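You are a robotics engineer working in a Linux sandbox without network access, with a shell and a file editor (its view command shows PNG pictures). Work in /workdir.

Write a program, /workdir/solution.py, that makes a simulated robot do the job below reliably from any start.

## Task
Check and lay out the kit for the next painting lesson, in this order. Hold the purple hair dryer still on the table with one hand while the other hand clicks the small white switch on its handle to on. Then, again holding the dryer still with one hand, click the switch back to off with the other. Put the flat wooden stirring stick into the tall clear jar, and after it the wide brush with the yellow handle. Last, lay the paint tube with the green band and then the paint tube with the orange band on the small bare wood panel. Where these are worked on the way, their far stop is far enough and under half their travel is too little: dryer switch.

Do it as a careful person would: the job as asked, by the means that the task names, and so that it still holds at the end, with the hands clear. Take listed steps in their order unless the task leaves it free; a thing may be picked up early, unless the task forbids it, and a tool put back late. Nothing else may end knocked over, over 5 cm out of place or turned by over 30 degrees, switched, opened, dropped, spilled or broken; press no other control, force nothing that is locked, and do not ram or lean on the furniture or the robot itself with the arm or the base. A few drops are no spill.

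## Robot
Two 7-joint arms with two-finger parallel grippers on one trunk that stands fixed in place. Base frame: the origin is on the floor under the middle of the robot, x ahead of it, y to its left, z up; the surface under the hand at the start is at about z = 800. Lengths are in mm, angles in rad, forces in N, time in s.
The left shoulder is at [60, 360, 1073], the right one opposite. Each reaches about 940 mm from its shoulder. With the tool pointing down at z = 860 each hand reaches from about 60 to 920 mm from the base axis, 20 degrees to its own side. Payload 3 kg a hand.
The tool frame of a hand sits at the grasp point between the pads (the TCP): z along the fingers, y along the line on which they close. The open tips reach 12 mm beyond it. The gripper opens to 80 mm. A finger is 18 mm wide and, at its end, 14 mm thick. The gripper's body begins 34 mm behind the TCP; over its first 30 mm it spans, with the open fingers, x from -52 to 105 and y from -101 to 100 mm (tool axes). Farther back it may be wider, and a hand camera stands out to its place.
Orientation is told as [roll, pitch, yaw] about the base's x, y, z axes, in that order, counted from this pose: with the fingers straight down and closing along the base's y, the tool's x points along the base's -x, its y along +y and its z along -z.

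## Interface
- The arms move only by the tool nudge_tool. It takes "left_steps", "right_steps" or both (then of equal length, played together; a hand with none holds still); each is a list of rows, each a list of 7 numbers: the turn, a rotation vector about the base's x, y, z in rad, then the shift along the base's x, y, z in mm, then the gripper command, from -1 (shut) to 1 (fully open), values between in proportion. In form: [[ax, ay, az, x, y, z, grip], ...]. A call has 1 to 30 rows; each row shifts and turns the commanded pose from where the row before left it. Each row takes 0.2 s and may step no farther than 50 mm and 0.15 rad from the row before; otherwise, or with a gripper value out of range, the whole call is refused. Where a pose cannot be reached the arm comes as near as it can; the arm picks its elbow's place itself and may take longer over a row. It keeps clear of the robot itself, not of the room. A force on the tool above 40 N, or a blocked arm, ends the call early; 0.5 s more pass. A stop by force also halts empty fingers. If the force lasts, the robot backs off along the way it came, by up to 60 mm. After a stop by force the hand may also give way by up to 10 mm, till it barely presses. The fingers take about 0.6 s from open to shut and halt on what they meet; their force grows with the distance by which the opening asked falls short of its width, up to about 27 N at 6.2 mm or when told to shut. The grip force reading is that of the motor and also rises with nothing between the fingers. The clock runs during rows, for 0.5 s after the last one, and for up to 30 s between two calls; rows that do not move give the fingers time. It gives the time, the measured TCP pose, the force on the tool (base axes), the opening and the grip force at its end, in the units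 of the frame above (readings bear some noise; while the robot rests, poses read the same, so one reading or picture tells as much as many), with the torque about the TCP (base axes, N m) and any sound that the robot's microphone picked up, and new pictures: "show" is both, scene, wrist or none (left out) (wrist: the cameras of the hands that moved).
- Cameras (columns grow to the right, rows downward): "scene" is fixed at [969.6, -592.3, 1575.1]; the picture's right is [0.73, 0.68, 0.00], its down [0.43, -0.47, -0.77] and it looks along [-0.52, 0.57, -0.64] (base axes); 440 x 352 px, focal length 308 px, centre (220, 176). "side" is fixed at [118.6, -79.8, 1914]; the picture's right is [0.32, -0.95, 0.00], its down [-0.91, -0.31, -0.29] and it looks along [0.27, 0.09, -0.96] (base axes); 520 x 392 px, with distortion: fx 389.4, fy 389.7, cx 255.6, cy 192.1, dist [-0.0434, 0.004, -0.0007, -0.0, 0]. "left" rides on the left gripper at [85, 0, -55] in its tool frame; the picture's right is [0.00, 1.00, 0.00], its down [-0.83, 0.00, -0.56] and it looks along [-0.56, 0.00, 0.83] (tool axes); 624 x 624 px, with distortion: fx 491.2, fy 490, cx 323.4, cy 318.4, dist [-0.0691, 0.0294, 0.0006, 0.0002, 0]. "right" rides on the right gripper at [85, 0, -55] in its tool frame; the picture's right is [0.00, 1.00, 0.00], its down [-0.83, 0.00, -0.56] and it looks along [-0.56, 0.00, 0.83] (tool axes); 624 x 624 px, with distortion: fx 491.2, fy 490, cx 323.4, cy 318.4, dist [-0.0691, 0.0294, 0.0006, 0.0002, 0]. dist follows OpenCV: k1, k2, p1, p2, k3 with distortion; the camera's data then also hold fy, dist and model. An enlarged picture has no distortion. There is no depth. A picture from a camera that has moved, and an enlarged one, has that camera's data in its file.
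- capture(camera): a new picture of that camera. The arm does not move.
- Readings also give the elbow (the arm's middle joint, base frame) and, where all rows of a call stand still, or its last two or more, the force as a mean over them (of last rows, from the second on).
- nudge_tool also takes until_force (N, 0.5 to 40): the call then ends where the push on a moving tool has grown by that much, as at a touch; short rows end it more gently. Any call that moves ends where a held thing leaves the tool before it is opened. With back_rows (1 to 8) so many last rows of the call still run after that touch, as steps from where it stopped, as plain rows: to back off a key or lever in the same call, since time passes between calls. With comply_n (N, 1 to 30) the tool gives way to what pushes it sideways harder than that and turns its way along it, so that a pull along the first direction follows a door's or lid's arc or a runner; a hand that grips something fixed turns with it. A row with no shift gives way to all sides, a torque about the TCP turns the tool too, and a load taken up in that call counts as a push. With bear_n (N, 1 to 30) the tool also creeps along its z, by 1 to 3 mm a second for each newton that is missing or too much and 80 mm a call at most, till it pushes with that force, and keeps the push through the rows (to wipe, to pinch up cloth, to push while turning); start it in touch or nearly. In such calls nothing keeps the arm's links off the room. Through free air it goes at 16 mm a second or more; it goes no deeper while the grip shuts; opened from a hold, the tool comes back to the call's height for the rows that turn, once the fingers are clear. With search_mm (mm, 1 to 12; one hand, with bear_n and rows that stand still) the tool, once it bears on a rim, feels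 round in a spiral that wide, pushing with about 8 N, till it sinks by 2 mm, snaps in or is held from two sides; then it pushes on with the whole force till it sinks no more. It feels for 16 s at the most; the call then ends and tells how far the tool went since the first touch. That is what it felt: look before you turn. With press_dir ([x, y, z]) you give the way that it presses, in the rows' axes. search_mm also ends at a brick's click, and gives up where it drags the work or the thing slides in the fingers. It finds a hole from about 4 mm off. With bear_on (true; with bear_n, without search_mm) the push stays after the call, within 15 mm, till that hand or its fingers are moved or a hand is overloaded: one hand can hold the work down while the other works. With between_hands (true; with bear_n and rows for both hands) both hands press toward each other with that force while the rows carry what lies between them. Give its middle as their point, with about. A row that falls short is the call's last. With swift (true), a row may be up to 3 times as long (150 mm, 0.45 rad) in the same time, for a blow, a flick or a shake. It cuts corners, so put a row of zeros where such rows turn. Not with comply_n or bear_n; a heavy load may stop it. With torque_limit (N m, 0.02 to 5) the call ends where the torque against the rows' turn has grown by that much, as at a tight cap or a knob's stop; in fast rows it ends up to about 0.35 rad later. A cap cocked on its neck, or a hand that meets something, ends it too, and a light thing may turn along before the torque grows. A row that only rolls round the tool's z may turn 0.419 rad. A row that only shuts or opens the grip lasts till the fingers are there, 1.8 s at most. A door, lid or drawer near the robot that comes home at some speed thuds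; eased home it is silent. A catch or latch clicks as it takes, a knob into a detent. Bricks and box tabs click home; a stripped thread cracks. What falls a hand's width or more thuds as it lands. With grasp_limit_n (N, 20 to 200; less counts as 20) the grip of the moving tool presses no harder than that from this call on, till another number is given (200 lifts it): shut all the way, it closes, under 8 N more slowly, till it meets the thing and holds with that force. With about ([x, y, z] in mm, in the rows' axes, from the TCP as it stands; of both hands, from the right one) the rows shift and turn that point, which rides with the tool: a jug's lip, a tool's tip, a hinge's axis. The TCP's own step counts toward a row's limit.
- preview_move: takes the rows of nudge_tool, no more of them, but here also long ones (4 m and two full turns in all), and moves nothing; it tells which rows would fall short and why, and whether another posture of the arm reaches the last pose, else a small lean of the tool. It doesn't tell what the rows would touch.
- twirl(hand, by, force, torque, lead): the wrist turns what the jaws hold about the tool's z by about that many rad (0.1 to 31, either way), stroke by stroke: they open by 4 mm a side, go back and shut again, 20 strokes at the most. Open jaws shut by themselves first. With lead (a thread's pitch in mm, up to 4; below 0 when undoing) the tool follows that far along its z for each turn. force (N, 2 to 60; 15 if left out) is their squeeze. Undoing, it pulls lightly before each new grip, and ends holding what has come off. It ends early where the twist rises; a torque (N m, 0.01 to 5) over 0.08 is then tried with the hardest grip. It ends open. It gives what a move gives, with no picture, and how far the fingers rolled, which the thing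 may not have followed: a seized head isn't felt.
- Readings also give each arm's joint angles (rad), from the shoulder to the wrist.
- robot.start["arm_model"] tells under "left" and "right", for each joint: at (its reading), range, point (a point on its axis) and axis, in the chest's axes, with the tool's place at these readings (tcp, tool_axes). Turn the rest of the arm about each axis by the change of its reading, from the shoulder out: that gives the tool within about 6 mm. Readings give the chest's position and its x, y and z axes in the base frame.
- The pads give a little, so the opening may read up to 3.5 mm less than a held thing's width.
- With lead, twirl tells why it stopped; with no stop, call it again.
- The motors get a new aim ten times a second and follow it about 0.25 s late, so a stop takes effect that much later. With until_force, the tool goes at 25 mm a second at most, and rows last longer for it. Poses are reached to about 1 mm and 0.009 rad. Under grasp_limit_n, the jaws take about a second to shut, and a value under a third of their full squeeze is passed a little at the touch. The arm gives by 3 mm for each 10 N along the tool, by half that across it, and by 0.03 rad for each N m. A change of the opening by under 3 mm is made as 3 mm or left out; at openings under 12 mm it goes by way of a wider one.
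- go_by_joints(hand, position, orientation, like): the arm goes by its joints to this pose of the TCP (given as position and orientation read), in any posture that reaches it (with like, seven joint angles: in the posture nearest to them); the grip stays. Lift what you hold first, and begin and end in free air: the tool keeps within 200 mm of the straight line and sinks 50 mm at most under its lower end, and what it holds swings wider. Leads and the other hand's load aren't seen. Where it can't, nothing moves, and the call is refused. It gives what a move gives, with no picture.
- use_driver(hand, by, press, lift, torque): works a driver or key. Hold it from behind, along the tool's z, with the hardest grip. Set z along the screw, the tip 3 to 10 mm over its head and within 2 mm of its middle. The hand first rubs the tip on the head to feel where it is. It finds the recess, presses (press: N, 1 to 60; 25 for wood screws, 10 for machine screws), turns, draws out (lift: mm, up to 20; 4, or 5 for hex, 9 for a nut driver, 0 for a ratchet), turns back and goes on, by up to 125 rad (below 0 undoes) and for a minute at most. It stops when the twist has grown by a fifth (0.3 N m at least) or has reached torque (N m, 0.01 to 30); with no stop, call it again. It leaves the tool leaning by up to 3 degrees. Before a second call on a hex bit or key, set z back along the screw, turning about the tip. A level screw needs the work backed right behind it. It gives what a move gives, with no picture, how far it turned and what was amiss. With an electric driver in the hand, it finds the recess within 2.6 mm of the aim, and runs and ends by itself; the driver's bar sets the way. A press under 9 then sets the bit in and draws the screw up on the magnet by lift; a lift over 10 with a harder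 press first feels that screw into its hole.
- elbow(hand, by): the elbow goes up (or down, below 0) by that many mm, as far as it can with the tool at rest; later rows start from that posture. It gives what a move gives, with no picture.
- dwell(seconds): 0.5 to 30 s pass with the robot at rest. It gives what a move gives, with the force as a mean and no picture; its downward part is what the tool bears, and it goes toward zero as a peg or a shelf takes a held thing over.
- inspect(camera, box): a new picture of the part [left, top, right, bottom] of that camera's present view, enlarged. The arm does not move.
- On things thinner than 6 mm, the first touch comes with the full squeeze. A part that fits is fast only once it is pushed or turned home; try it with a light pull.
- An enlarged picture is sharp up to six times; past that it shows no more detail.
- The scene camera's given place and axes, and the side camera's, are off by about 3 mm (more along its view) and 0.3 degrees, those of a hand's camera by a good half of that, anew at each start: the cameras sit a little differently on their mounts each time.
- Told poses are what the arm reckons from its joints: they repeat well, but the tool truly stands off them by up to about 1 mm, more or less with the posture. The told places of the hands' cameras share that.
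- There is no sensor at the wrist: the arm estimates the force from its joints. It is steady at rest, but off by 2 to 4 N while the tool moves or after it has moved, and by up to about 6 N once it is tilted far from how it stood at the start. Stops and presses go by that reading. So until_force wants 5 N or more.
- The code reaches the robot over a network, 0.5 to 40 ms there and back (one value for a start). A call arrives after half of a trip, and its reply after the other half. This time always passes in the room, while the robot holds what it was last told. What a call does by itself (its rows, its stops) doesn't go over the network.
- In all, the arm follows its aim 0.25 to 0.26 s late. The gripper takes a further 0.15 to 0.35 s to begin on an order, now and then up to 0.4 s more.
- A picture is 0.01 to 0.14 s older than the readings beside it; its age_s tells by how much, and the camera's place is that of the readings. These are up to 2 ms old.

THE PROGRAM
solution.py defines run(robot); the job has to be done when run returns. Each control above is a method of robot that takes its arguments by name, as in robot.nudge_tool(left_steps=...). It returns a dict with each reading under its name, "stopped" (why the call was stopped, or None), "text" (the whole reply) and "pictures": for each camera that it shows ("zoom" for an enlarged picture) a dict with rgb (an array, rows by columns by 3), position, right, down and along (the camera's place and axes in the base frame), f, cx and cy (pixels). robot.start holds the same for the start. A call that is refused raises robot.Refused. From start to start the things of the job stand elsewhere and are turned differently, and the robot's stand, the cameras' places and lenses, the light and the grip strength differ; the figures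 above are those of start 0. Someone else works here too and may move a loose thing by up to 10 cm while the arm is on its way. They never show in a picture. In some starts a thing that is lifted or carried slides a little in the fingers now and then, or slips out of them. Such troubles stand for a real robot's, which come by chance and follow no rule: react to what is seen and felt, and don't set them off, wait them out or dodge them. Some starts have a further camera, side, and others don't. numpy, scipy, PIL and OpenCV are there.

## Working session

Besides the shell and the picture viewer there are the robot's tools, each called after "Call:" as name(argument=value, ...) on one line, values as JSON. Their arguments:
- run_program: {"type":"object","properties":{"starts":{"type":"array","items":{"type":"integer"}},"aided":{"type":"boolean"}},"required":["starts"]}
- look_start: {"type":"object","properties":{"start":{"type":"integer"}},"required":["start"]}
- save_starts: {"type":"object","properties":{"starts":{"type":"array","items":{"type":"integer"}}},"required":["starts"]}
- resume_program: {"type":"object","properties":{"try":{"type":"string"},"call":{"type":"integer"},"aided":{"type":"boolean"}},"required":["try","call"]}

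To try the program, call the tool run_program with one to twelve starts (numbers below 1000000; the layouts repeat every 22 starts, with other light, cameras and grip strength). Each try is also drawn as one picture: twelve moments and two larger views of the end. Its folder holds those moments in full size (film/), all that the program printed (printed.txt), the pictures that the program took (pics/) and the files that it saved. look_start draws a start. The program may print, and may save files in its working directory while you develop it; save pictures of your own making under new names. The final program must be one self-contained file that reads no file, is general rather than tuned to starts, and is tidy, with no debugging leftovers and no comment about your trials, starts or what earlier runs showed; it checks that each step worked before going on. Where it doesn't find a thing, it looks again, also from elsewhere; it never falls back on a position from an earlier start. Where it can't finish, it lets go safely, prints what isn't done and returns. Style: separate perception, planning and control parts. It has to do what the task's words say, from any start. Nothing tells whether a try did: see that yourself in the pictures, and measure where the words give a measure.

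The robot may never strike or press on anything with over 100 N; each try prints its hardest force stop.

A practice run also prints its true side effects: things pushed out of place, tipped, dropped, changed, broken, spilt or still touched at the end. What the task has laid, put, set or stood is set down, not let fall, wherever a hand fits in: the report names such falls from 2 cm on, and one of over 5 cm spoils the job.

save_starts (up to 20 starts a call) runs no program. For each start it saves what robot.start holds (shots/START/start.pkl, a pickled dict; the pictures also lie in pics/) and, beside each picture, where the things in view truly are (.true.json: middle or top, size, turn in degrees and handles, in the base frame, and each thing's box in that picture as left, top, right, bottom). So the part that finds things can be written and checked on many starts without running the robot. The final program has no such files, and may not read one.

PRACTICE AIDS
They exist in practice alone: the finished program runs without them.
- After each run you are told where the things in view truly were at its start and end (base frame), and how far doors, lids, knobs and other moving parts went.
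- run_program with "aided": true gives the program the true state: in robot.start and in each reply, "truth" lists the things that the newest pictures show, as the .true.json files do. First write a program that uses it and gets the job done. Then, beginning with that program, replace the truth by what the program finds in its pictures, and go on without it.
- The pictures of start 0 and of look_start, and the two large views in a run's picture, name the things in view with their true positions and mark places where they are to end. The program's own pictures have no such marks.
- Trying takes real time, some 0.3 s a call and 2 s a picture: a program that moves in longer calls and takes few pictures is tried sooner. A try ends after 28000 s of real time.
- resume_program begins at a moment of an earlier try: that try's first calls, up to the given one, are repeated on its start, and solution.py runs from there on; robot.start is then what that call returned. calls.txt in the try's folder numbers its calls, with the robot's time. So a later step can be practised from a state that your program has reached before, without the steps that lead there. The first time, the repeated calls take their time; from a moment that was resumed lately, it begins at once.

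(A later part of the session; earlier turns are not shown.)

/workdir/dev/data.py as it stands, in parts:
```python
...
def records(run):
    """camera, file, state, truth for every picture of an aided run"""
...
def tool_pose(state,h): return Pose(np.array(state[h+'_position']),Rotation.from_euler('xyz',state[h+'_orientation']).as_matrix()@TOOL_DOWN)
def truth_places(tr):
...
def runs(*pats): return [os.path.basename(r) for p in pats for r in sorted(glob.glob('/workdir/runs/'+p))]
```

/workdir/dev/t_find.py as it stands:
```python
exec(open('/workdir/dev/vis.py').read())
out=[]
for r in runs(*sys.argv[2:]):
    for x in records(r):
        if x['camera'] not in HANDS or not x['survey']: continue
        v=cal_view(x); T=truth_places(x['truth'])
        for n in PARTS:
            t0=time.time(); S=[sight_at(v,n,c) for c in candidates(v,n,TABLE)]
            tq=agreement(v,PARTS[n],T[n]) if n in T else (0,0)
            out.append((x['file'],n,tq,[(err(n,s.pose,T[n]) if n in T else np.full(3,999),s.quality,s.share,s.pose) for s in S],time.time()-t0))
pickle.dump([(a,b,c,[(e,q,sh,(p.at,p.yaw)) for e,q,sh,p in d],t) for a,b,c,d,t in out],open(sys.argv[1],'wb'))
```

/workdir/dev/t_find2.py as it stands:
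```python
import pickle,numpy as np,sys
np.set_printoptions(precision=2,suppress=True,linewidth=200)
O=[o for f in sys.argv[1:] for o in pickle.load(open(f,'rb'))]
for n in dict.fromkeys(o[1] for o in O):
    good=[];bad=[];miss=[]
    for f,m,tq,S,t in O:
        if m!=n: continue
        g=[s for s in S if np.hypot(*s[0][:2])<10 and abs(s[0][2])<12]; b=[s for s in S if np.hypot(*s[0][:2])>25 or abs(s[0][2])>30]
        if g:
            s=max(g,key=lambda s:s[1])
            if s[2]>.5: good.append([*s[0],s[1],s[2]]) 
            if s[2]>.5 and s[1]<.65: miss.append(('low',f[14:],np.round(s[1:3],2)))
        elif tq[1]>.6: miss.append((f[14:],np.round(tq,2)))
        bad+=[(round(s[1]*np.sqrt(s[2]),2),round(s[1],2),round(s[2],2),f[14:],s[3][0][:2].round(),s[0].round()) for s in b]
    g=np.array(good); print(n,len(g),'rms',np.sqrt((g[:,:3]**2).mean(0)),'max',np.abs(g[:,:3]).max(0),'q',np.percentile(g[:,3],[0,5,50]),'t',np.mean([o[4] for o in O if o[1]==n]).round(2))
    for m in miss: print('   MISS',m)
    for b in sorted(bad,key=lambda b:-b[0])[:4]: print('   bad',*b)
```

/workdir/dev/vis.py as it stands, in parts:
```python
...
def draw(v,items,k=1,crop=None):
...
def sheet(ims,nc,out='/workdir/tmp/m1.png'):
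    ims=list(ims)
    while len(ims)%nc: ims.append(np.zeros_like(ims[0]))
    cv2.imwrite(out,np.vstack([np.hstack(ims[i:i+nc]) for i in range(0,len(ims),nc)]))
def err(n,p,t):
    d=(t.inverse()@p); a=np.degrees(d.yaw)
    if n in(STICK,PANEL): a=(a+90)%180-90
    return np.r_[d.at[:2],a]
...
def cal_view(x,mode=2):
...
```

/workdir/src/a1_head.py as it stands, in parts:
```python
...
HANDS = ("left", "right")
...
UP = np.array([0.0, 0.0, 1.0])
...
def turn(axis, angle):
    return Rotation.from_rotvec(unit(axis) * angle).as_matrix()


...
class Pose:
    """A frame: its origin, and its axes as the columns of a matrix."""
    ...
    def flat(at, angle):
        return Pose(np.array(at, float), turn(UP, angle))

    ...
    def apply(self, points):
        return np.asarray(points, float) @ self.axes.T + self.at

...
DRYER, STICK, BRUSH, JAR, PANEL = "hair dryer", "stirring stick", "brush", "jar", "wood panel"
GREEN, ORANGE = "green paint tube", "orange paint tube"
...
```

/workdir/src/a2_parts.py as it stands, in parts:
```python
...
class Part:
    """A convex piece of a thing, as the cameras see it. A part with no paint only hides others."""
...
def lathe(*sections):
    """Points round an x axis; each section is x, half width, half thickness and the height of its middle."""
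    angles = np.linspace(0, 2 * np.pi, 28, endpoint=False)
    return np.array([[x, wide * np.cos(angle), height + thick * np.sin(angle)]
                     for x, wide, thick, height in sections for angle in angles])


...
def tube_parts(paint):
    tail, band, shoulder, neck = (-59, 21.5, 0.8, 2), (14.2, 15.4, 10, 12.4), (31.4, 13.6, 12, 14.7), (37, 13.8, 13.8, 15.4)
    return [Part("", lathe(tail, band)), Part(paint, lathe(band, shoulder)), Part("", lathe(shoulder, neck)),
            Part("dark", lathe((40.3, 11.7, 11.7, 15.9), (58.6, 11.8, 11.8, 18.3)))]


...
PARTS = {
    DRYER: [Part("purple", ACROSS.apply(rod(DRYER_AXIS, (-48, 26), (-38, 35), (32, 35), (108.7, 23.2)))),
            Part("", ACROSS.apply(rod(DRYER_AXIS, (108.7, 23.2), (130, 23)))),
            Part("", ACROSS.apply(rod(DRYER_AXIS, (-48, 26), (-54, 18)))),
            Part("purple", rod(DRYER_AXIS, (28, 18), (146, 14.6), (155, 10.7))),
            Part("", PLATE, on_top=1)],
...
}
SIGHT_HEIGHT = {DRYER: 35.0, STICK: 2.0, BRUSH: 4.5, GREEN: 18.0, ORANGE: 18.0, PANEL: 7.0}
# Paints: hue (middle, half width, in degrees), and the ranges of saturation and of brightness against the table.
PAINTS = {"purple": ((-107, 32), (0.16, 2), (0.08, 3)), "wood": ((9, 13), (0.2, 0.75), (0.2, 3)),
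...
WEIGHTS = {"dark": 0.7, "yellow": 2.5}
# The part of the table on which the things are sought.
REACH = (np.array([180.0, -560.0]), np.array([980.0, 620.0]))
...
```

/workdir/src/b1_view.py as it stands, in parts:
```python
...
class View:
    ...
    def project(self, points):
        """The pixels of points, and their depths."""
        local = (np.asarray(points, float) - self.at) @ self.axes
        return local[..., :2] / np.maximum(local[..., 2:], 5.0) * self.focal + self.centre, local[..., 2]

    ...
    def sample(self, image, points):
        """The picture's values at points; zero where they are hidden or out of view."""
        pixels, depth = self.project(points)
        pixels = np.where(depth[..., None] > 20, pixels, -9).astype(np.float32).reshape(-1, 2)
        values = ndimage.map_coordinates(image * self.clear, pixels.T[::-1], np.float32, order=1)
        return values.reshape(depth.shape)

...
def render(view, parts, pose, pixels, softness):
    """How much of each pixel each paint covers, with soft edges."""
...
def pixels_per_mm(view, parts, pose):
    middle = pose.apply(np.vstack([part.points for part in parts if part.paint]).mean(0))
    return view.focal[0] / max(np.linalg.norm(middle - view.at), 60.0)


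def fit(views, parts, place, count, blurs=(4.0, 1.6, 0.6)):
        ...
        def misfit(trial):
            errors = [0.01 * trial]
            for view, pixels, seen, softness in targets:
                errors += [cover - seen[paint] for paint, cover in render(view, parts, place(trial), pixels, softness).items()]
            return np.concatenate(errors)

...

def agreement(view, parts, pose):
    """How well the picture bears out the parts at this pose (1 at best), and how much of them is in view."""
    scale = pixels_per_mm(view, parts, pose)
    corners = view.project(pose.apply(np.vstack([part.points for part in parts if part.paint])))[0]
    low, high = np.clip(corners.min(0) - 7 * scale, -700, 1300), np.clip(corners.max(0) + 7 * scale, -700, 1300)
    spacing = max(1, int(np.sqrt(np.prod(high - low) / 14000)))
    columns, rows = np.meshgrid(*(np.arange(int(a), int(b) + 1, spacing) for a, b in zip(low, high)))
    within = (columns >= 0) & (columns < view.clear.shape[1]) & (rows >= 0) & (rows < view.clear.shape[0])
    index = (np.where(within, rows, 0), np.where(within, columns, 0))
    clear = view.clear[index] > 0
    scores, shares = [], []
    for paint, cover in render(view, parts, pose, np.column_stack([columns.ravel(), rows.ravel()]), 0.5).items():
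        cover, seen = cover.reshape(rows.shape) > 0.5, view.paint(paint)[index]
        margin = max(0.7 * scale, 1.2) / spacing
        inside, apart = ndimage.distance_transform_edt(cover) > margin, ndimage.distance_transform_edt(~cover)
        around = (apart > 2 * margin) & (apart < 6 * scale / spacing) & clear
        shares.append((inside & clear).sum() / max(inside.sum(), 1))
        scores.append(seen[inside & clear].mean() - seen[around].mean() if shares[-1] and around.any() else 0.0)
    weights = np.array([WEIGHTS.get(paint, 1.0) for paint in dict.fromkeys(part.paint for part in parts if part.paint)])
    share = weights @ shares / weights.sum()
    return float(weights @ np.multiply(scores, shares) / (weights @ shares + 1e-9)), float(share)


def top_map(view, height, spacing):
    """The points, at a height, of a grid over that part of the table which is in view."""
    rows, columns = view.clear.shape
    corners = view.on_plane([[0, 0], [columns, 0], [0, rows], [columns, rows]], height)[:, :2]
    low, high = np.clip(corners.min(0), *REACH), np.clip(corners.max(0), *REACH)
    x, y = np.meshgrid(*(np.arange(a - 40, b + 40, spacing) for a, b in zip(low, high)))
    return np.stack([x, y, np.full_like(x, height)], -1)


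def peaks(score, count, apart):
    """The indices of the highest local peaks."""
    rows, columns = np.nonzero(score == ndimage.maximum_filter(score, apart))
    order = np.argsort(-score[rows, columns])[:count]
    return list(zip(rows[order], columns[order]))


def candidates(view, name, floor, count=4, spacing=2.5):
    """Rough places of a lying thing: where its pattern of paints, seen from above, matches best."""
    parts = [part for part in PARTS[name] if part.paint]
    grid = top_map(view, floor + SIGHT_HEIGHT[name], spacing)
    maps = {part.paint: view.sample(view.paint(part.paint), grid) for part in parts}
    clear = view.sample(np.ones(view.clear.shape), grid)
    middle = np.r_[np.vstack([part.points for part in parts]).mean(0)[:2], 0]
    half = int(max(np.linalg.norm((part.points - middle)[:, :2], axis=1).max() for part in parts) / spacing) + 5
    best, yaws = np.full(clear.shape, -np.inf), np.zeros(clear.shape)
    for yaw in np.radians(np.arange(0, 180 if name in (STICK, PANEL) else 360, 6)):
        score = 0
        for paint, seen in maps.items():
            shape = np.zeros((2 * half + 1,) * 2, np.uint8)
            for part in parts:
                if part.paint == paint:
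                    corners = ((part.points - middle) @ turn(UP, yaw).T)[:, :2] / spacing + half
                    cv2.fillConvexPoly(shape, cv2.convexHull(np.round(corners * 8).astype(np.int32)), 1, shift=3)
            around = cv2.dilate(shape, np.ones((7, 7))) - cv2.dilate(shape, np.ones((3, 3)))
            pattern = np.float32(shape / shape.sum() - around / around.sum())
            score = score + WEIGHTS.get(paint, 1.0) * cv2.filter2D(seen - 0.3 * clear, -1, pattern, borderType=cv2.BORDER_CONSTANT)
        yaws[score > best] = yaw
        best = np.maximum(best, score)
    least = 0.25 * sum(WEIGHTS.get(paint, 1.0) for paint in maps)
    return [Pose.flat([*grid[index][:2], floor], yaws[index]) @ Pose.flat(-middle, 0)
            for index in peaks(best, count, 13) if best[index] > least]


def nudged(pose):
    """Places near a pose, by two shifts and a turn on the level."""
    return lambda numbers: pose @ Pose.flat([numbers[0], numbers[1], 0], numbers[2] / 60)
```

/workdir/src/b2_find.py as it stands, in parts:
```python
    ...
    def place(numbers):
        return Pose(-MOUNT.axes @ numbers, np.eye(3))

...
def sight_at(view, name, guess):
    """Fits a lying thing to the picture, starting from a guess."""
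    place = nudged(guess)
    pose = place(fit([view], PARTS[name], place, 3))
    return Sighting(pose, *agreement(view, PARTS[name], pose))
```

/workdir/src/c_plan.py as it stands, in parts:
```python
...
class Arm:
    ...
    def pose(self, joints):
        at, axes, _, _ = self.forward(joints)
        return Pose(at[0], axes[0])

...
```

View /workdir/tmp/m1.png

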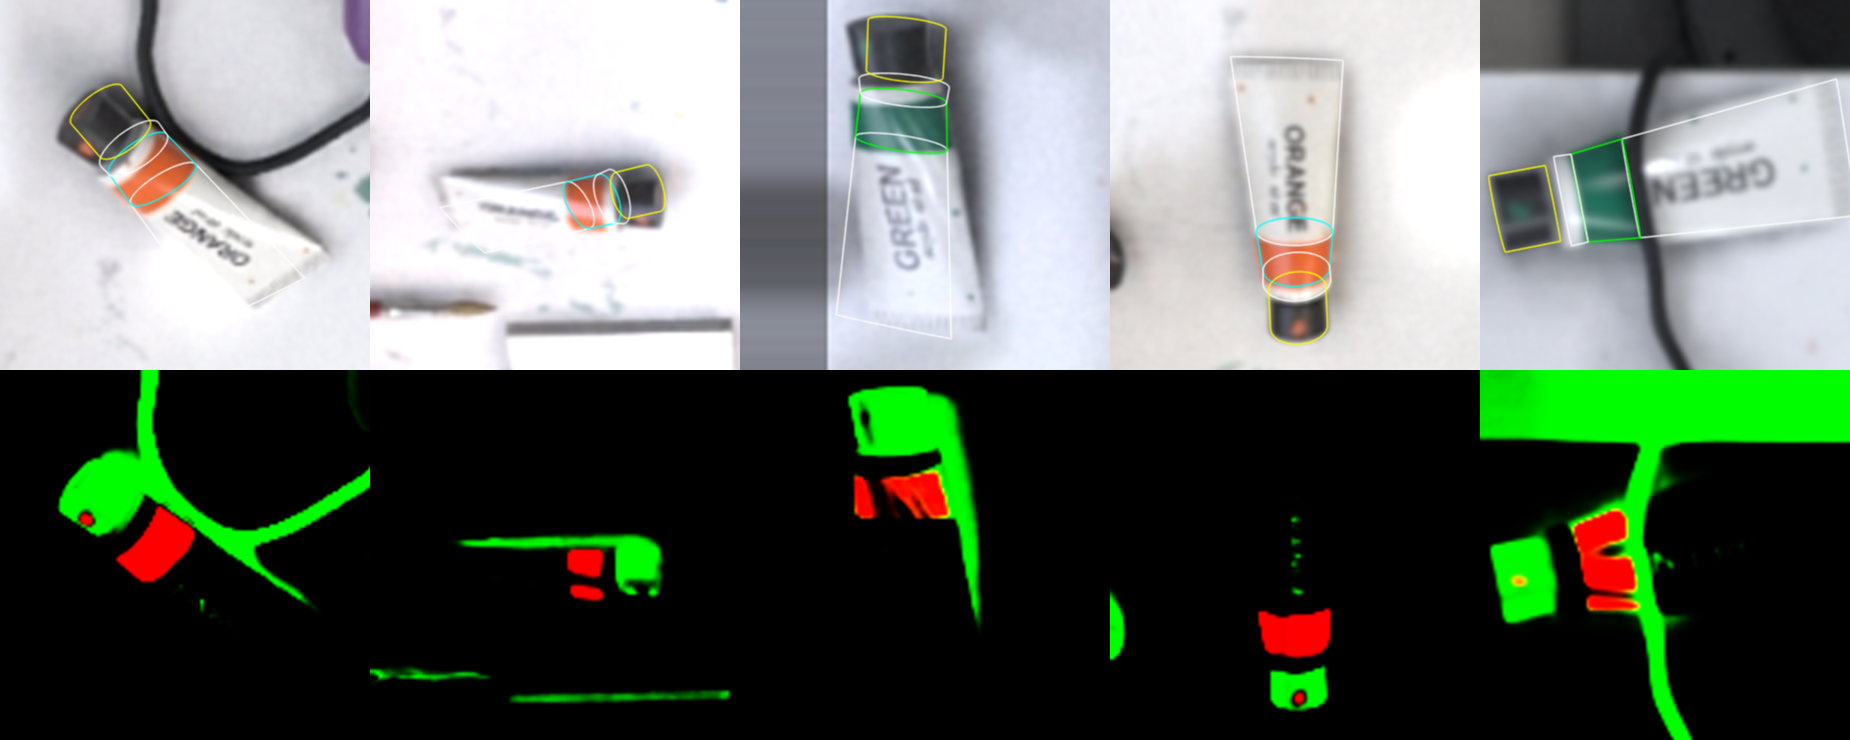

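```bash
cd /workdir; python3 - <<'EOF'
p='src/a2_parts.py'; s=open(p).read()
s=s.replace('''    return [Part("", lathe(tail, band)), Part(paint''','''    return [Part("pale", lathe(tail, band)), Part(paint''')
s=s.replace("GREEN: 18.0, ORANGE: 18.0","GREEN: 15.0, ORANGE: 15.0")
a=s.index("# Paints:"); b=s.index("# The part of the table")
s=s[:a]+'''# Paints: hue (middle and half width, in degrees), and the ranges of saturation and of brightness against the table.
PAINTS = {"purple": ((-107, 32), (0.16, 2), (0.08, 3)), "wood": ((9, 13), (0.2, 0.75), (0.2, 3)),
          "yellow": ((18, 9), (0.52, 3), (0.2, 3)), "green": ((136, 18), (0.25, 3), (0.08, 3)),
          "orange": ((-12, 14), (0.45, 3), (0.3, 3)), "dark": (None, (-1, 0.55), (-1, 0.44)),
          "pale": (None, (-1, 0.2), (0.58, 9)), "pad": (None, (-1, 3), (-1, 0.58))}
WEIGHTS = {"dark": 0.7, "yellow": 2.5, "pale": 0.7}
'''+s[b:]
open(p,'w').write(s)
p='src/b1_view.py'; s=open(p).read()
s=s.replace("""                errors += [cover - seen[paint] for paint, cover in render(view, parts, place(trial), pixels, softness).items()]
""","""                errors += [cover * (1 - seen[paint]) if paint == "pale" else cover - seen[paint]
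                           for paint, cover in render(view, parts, place(trial), pixels, softness).items()]
""")
s=s.replace("""        scores.append(seen[inside & clear].mean() - seen[around].mean() if shares[-1] and around.any() else 0.0)
""","""        scores.append(seen[inside & clear].mean() - seen[around].mean() if shares[-1] and around.any() else 0.0)
""")
a=s.index("def agreement"); b=s.index("def top_map")
s=s[:a]+'''def agreement(view, parts, pose):
    """How well the picture bears out the parts at this pose (1 at best), and how much of them is in view.

    A paint has to fill its parts and to be absent round them, except for pale, which the table has too.
    """
    scale = pixels_per_mm(view, parts, pose)
    corners = view.project(pose.apply(np.vstack([part.points for part in parts if part.paint])))[0]
    low, high = np.clip(corners.min(0) - 7 * scale, -700, 1300), np.clip(corners.max(0) + 7 * scale, -700, 1300)
    spacing = max(1, int(np.sqrt(np.prod(high - low) / 14000)))
    columns, rows = np.meshgrid(*(np.arange(int(a), int(b) + 1, spacing) for a, b in zip(low, high)))
    within = (columns >= 0) & (columns < view.clear.shape[1]) & (rows >= 0) & (rows < view.clear.shape[0])
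    index = (np.where(within, rows, 0), np.where(within, columns, 0))
    clear = view.clear[index] > 0
    results = []
    for paint, cover in render(view, parts, pose, np.column_stack([columns.ravel(), rows.ravel()]), 0.5).items():
        cover, seen = cover.reshape(rows.shape) > 0.5, view.paint(paint)[index]
        margin = max(0.7 * scale, 1.2) / spacing
        inside, apart = ndimage.distance_transform_edt(cover) > margin, ndimage.distance_transform_edt(~cover)
        around = (apart > 2 * margin) & (apart < 6 * scale / spacing)
        share = min((zone & clear).sum() / max(zone.sum(), 1) for zone in (inside, around))
        score = 0.0
        if share > 0:
            filled = seen[inside & clear].mean()
            score = min(1.0, 3 * filled - 1.5) if paint == "pale" else filled - seen[around & clear].mean()
        results.append((WEIGHTS.get(paint, 1.0), share, score))
    weights, shares, scores = np.array(results).T
    return float(weights @ (shares * scores) / (weights @ shares + 1e-9)), float(weights @ shares / weights.sum())


'''+s[b:]
a=s.index("def peaks"); b=s.index("def nudged")
s=s[:a]+'''def peaks(score, count, apart):
    """The indices of the highest local peaks."""
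    found = np.argwhere(score == ndimage.maximum_filter(score, apart, mode="wrap"))
    return [tuple(index) for index in found[np.argsort(-score[tuple(found.T)])[:count]]]


def candidates(view, name, floor, count=4, spacing=2.5):
    """Rough places of a lying thing: where its pattern of paints, seen from above, matches best."""
    parts = [part for part in PARTS[name] if part.paint]
    grid = top_map(view, floor + SIGHT_HEIGHT[name], spacing)
    clear = view.sample(np.ones(view.clear.shape), grid)
    maps = {part.paint: view.sample(view.paint(part.paint), grid) - (0.8 if part.paint == "pale" else 0.3) * clear
            for part in parts}
    middle = np.r_[next(part for part in parts if part.paint != "pale").points.mean(0)[:2], 0]
    half = int(max(np.linalg.norm((part.points - middle)[:, :2], axis=1).max() for part in parts) / spacing) + 5
    yaws = np.radians(np.arange(0, 180 if name in (STICK, PANEL) else 360, 6))
    scores = np.zeros((len(yaws), *clear.shape), np.float32)
    for score, yaw in zip(scores, yaws):
        for paint, seen in maps.items():
            shape = np.zeros((2 * half + 1,) * 2, np.uint8)
            for part in parts:
                if part.paint == paint:
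                    corners = ((part.points - middle) @ turn(UP, yaw).T)[:, :2] / spacing + half
                    cv2.fillConvexPoly(shape, cv2.convexHull(np.round(corners * 8).astype(np.int32)), 1, shift=3)
            around = cv2.dilate(shape, np.ones((7, 7))) - cv2.dilate(shape, np.ones((3, 3)))
            pattern = np.float32(shape / shape.sum() - (paint != "pale") * around / around.sum())
            score += WEIGHTS.get(paint, 1.0) * cv2.filter2D(seen, -1, pattern, borderType=cv2.BORDER_CONSTANT)
    least = 0.25 * sum(WEIGHTS.get(paint, 1.0) for paint in maps if paint != "pale")
    return [Pose.flat([*grid[index[1:]][:2], floor], yaws[index[0]]) @ Pose.flat(-middle, 0)
            for index in peaks(scores, count, (11, 13, 13)) if scores[index] > least]


'''+s[b:]
open(p,'w').write(s)
EOF
python3 dev/t_find.py tmp/f1.pkl '004_start[0-6]' & python3 dev/t_find.py tmp/f2.pkl '004_start[7-9]' '004_start1?' '007*'; wait; python3 dev/t_find2.py tmp/f1.pkl tmp/f2.pkl | sed -n '/^brush/,$p'
```

```text
brush 42 rms [1.6  1.44 1.04] max [5.79 3.6  6.46] q [0.64 0.95 0.99] t 1.18
   MISS ('low', '004_start6/pics/003_left.png', array([0.64, 0.53]))
   bad 0.82 0.97 0.71 004_start0/pics/003_right.png [ 310. -187.] [ -60.   -0. -180.]
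   bad 0.81 0.96 0.71 007_start13/pics/002_left.png [269. -40.] [ -60.    1. -180.]
   bad 0.81 0.96 0.71 007_start13/pics/002_left.png [269. -40.] [ -60.    1. -180.]
   bad 0.73 0.99 0.54 004_start6/pics/002_left.png [266. -45.] [-65.   4. 180.]
green paint tube 35 rms [1.68 1.5  3.44] max [ 4.04  3.39 10.8 ] q [0.83 0.85 0.92] t 1.81
   bad 0.65 0.65 1.0 004_start0/pics/003_right.png [ 771. -226.] [446. -30. 135.]
   bad 0.65 0.65 0.99 004_start5/pics/001_left.png [990. 612.] [595. 750. -96.]
   bad 0.65 0.65 0.98 004_start9/pics/001_left.png [990. 610.] [-465. 1004.  -33.]
   bad 0.64 0.87 0.54 007_start14/pics/002_left.png [594. 511.] [586. 484. -54.]
orange paint tube 44 rms [2.59 2.41 4.69] max [ 4.92  7.42 11.95] q [0.77 0.83 0.9 ] t 1.75
   bad 0.65 0.93 0.48 007_start18/pics/001_left.png [ 900. -187.] [  46.   19. -112.]
   bad 0.64 0.78 0.67 004_start11/pics/002_right.png [ 741. -279.] [ 45. -19. 132.]
   bad 0.64 0.64 1.0 007_start20/pics/001_right.png [ 687. -295.] [  43.    5. -169.]
   bad 0.63 0.79 0.63 004_start1/pics/001_right.png [820.  94.] [ 130. -237.  -43.]
wood panel 76 rms [1.96 1.72 0.23] max [5.36 4.31 0.59] q [0.95 0.99 1.  ] t 0.43
   bad 0.7 0.82 0.72 004_start6/pics/003_left.png [766. -75.] [15. -9. 90.]
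   bad 0.69 0.84 0.67 004_start9/pics/002_right.png [723. -54.] [-11. -10. -88.]
   bad 0.66 0.89 0.55 004_start4/pics/002_right.png [ 773. -153.] [ 11.  10. -90.]
   bad 0.66 0.9 0.54 004_start6/pics/002_right.png [772. -72.] [ 11. -14.  90.]
```

```bash
cd /workdir; python3 - <<'EOF'
p='src/b1_view.py'; s=open(p).read()
s=s.replace("""    return float(weights @ (shares * scores) / (weights @ shares + 1e-9)), float(weights @ shares / weights.sum())
""","""    if not shares.any():
        return 0.0, 0.0
    quality = np.exp(np.average(np.log(np.maximum(scores, 0.02)), weights=weights * shares))
    return float(quality), float(np.average(shares, weights=weights))
""")
open(p,'w').write(s)
EOF
cat > dev/t_close.py <<'EOF'
exec(open('/workdir/dev/vis.py').read())
res={}; ims=[]
for r in runs(*sys.argv[1:]):
    for x in records(r):
        if x['camera'] not in HANDS or x['survey']: continue
        T=truth_places(x['truth']); tp=tool_pose(x['state'],x['camera']); v=None
        for n in PARTS:
            if n in T and np.linalg.norm(T[n].at-tp.at)<230 and x['state'][x['camera']+'_gripper_width']>(40 if n in(GREEN,ORANGE) else 24):
                v=v or cal_view(x)
                if agreement(v,PARTS[n],T[n])[1]<.3: continue
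                s=sight_at(v,n,T[n]@Pose.flat([3,-3,0],.1 if n in(GREEN,ORANGE) else .02)); e=err(n,s.pose,T[n]); res.setdefault(n,[]).append([*e,s.quality,s.share])
                if abs(e[2])>3 or np.hypot(*e[:2])>3.5 or s.quality<.75:
                    print(x['file'][14:],n,e,round(s.quality,2),round(s.share,2),(tp.at[2]-800).round()); ims.append(cv2.resize(draw(v,[(PARTS[n],s.pose)]),(380,380)))
for n,g in res.items(): g=np.array(g); print(n,len(g),'mean',g.mean(0),'std',g.std(0),'qmin',g[:,3].min())
sheet(ims[:15],5)
EOF
python3 dev/t_close.py '007*'
```

```text
007_start12/pics/122_left.png green paint tube [ 2.15  2.47 -5.9 ] 0.74 0.98 144.0
007_start12/pics/125_left.png green paint tube [-2.27 -0.16  2.06] 0.27 0.96 43.0
007_start12/pics/135_left.png wood panel [ 21.28 -23.96 -18.19] 0.27 0.41 122.0
007_start12/pics/145_left.png wood panel [-0.17  0.16 -0.11] 0.68 0.58 120.0
007_start12/pics/164_right.png wood panel [ 0.99  0.1  -0.24] 0.63 0.98 122.0
007_start12/pics/169_right.png wood panel [ 0.37 -0.36 -0.14] 0.61 0.36 23.0
007_start12/pics/174_right.png wood panel [ 0.75 -0.19 -0.11] 0.57 1.0 122.0
007_start13/pics/138_left.png wood panel [-1.02 -0.43 -0.03] 0.73 0.35 22.0
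007_start13/pics/153_right.png orange paint tube [ 1.3   0.6  -0.16] 0.75 1.0 45.0
007_start13/pics/162_right.png wood panel [65.68 -1.82  7.78] 0.18 0.26 122.0
007_start13/pics/172_right.png wood panel [ 1.46  0.64 -0.27] 0.45 0.6 121.0
007_start14/pics/089_left.png green paint tube [-0.55 -0.14  0.45] 0.72 0.97 44.0
007_start14/pics/099_left.png wood panel [-20.48  23.93 -19.49] 0.25 0.39 122.0
007_start14/pics/109_left.png wood panel [-0.9  -0.66 -0.15] 0.67 0.52 122.0
007_start14/pics/128_right.png wood panel [ 0.12 -1.33 -0.27] 0.62 1.0 122.0
007_start14/pics/133_right.png wood panel [ 0.14 -0.77 -0.21] 0.62 0.33 22.0
007_start14/pics/138_right.png wood panel [ 0.36 -0.92  0.02] 0.56 1.0 122.0
007_start17/pics/021_right.png stirring stick [ 3.77 -3.64  0.73] 0.99 0.34 84.0
007_start17/pics/140_left.png wood panel [ 0.07 -0.69 -0.13] 0.73 0.33 22.0
007_start17/pics/155_right.png orange paint tube [1.77 0.96 0.04] 0.69 0.91 45.0
007_start17/pics/164_right.png wood panel [-70.5   15.25 -27.51] 0.31 0.08 124.0
007_start17/pics/174_right.png wood panel [0.53 1.14 0.38] 0.4 0.42 124.0
007_start20/pics/127_left.png green paint tube [-1.38  0.87 -1.33] 0.73 0.93 48.0
007_start20/pics/136_left.png wood panel [-22.54   7.38  -3.3 ] 0.26 0.51 125.0
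007_start20/pics/146_left.png wood panel [0.62 0.24 0.03] 0.66 0.64 125.0
007_start20/pics/165_right.png wood panel [ 0.24  1.02 -0.32] 0.61 1.0 121.0
007_start20/pics/170_right.png wood panel [ 0.5   0.09 -0.27] 0.61 0.35 22.0
007_start20/pics/175_right.png wood panel [ 0.59  0.86 -0.25] 0.53 0.96 121.0
hair dryer 38 mean [ 0.11  0.09 -0.1   0.93  0.58] std [0.83 0.51 0.37 0.02 0.16] qmin 0.8947746753692627
stirring stick 16 mean [ 0.35 -0.37 -0.06  0.98  0.89] std [1.29 1.09 0.39 0.01 0.21] qmin 0.9275725483894348
brush 9 mean [-0.89  0.33  0.12  0.98  0.65] std [0.82 0.27 0.25 0.01 0.07] qmin 0.9636532664299011
green paint tube 22 mean [-0.18  0.11 -0.34  0.84  0.95] std [1.19 0.78 1.43 0.15 0.06] qmin 0.27156392031614635
wood panel 25 mean [-0.93  0.78 -2.53  0.57  0.64] std [20.64  7.57  7.43  0.2   0.3 ] qmin 0.17994588613510135
orange paint tube 15 mean [-0.01  0.17 -0.26  0.81  0.97] std [1.08 0.65 0.61 0.05 0.05] qmin 0.6905533209217942
```

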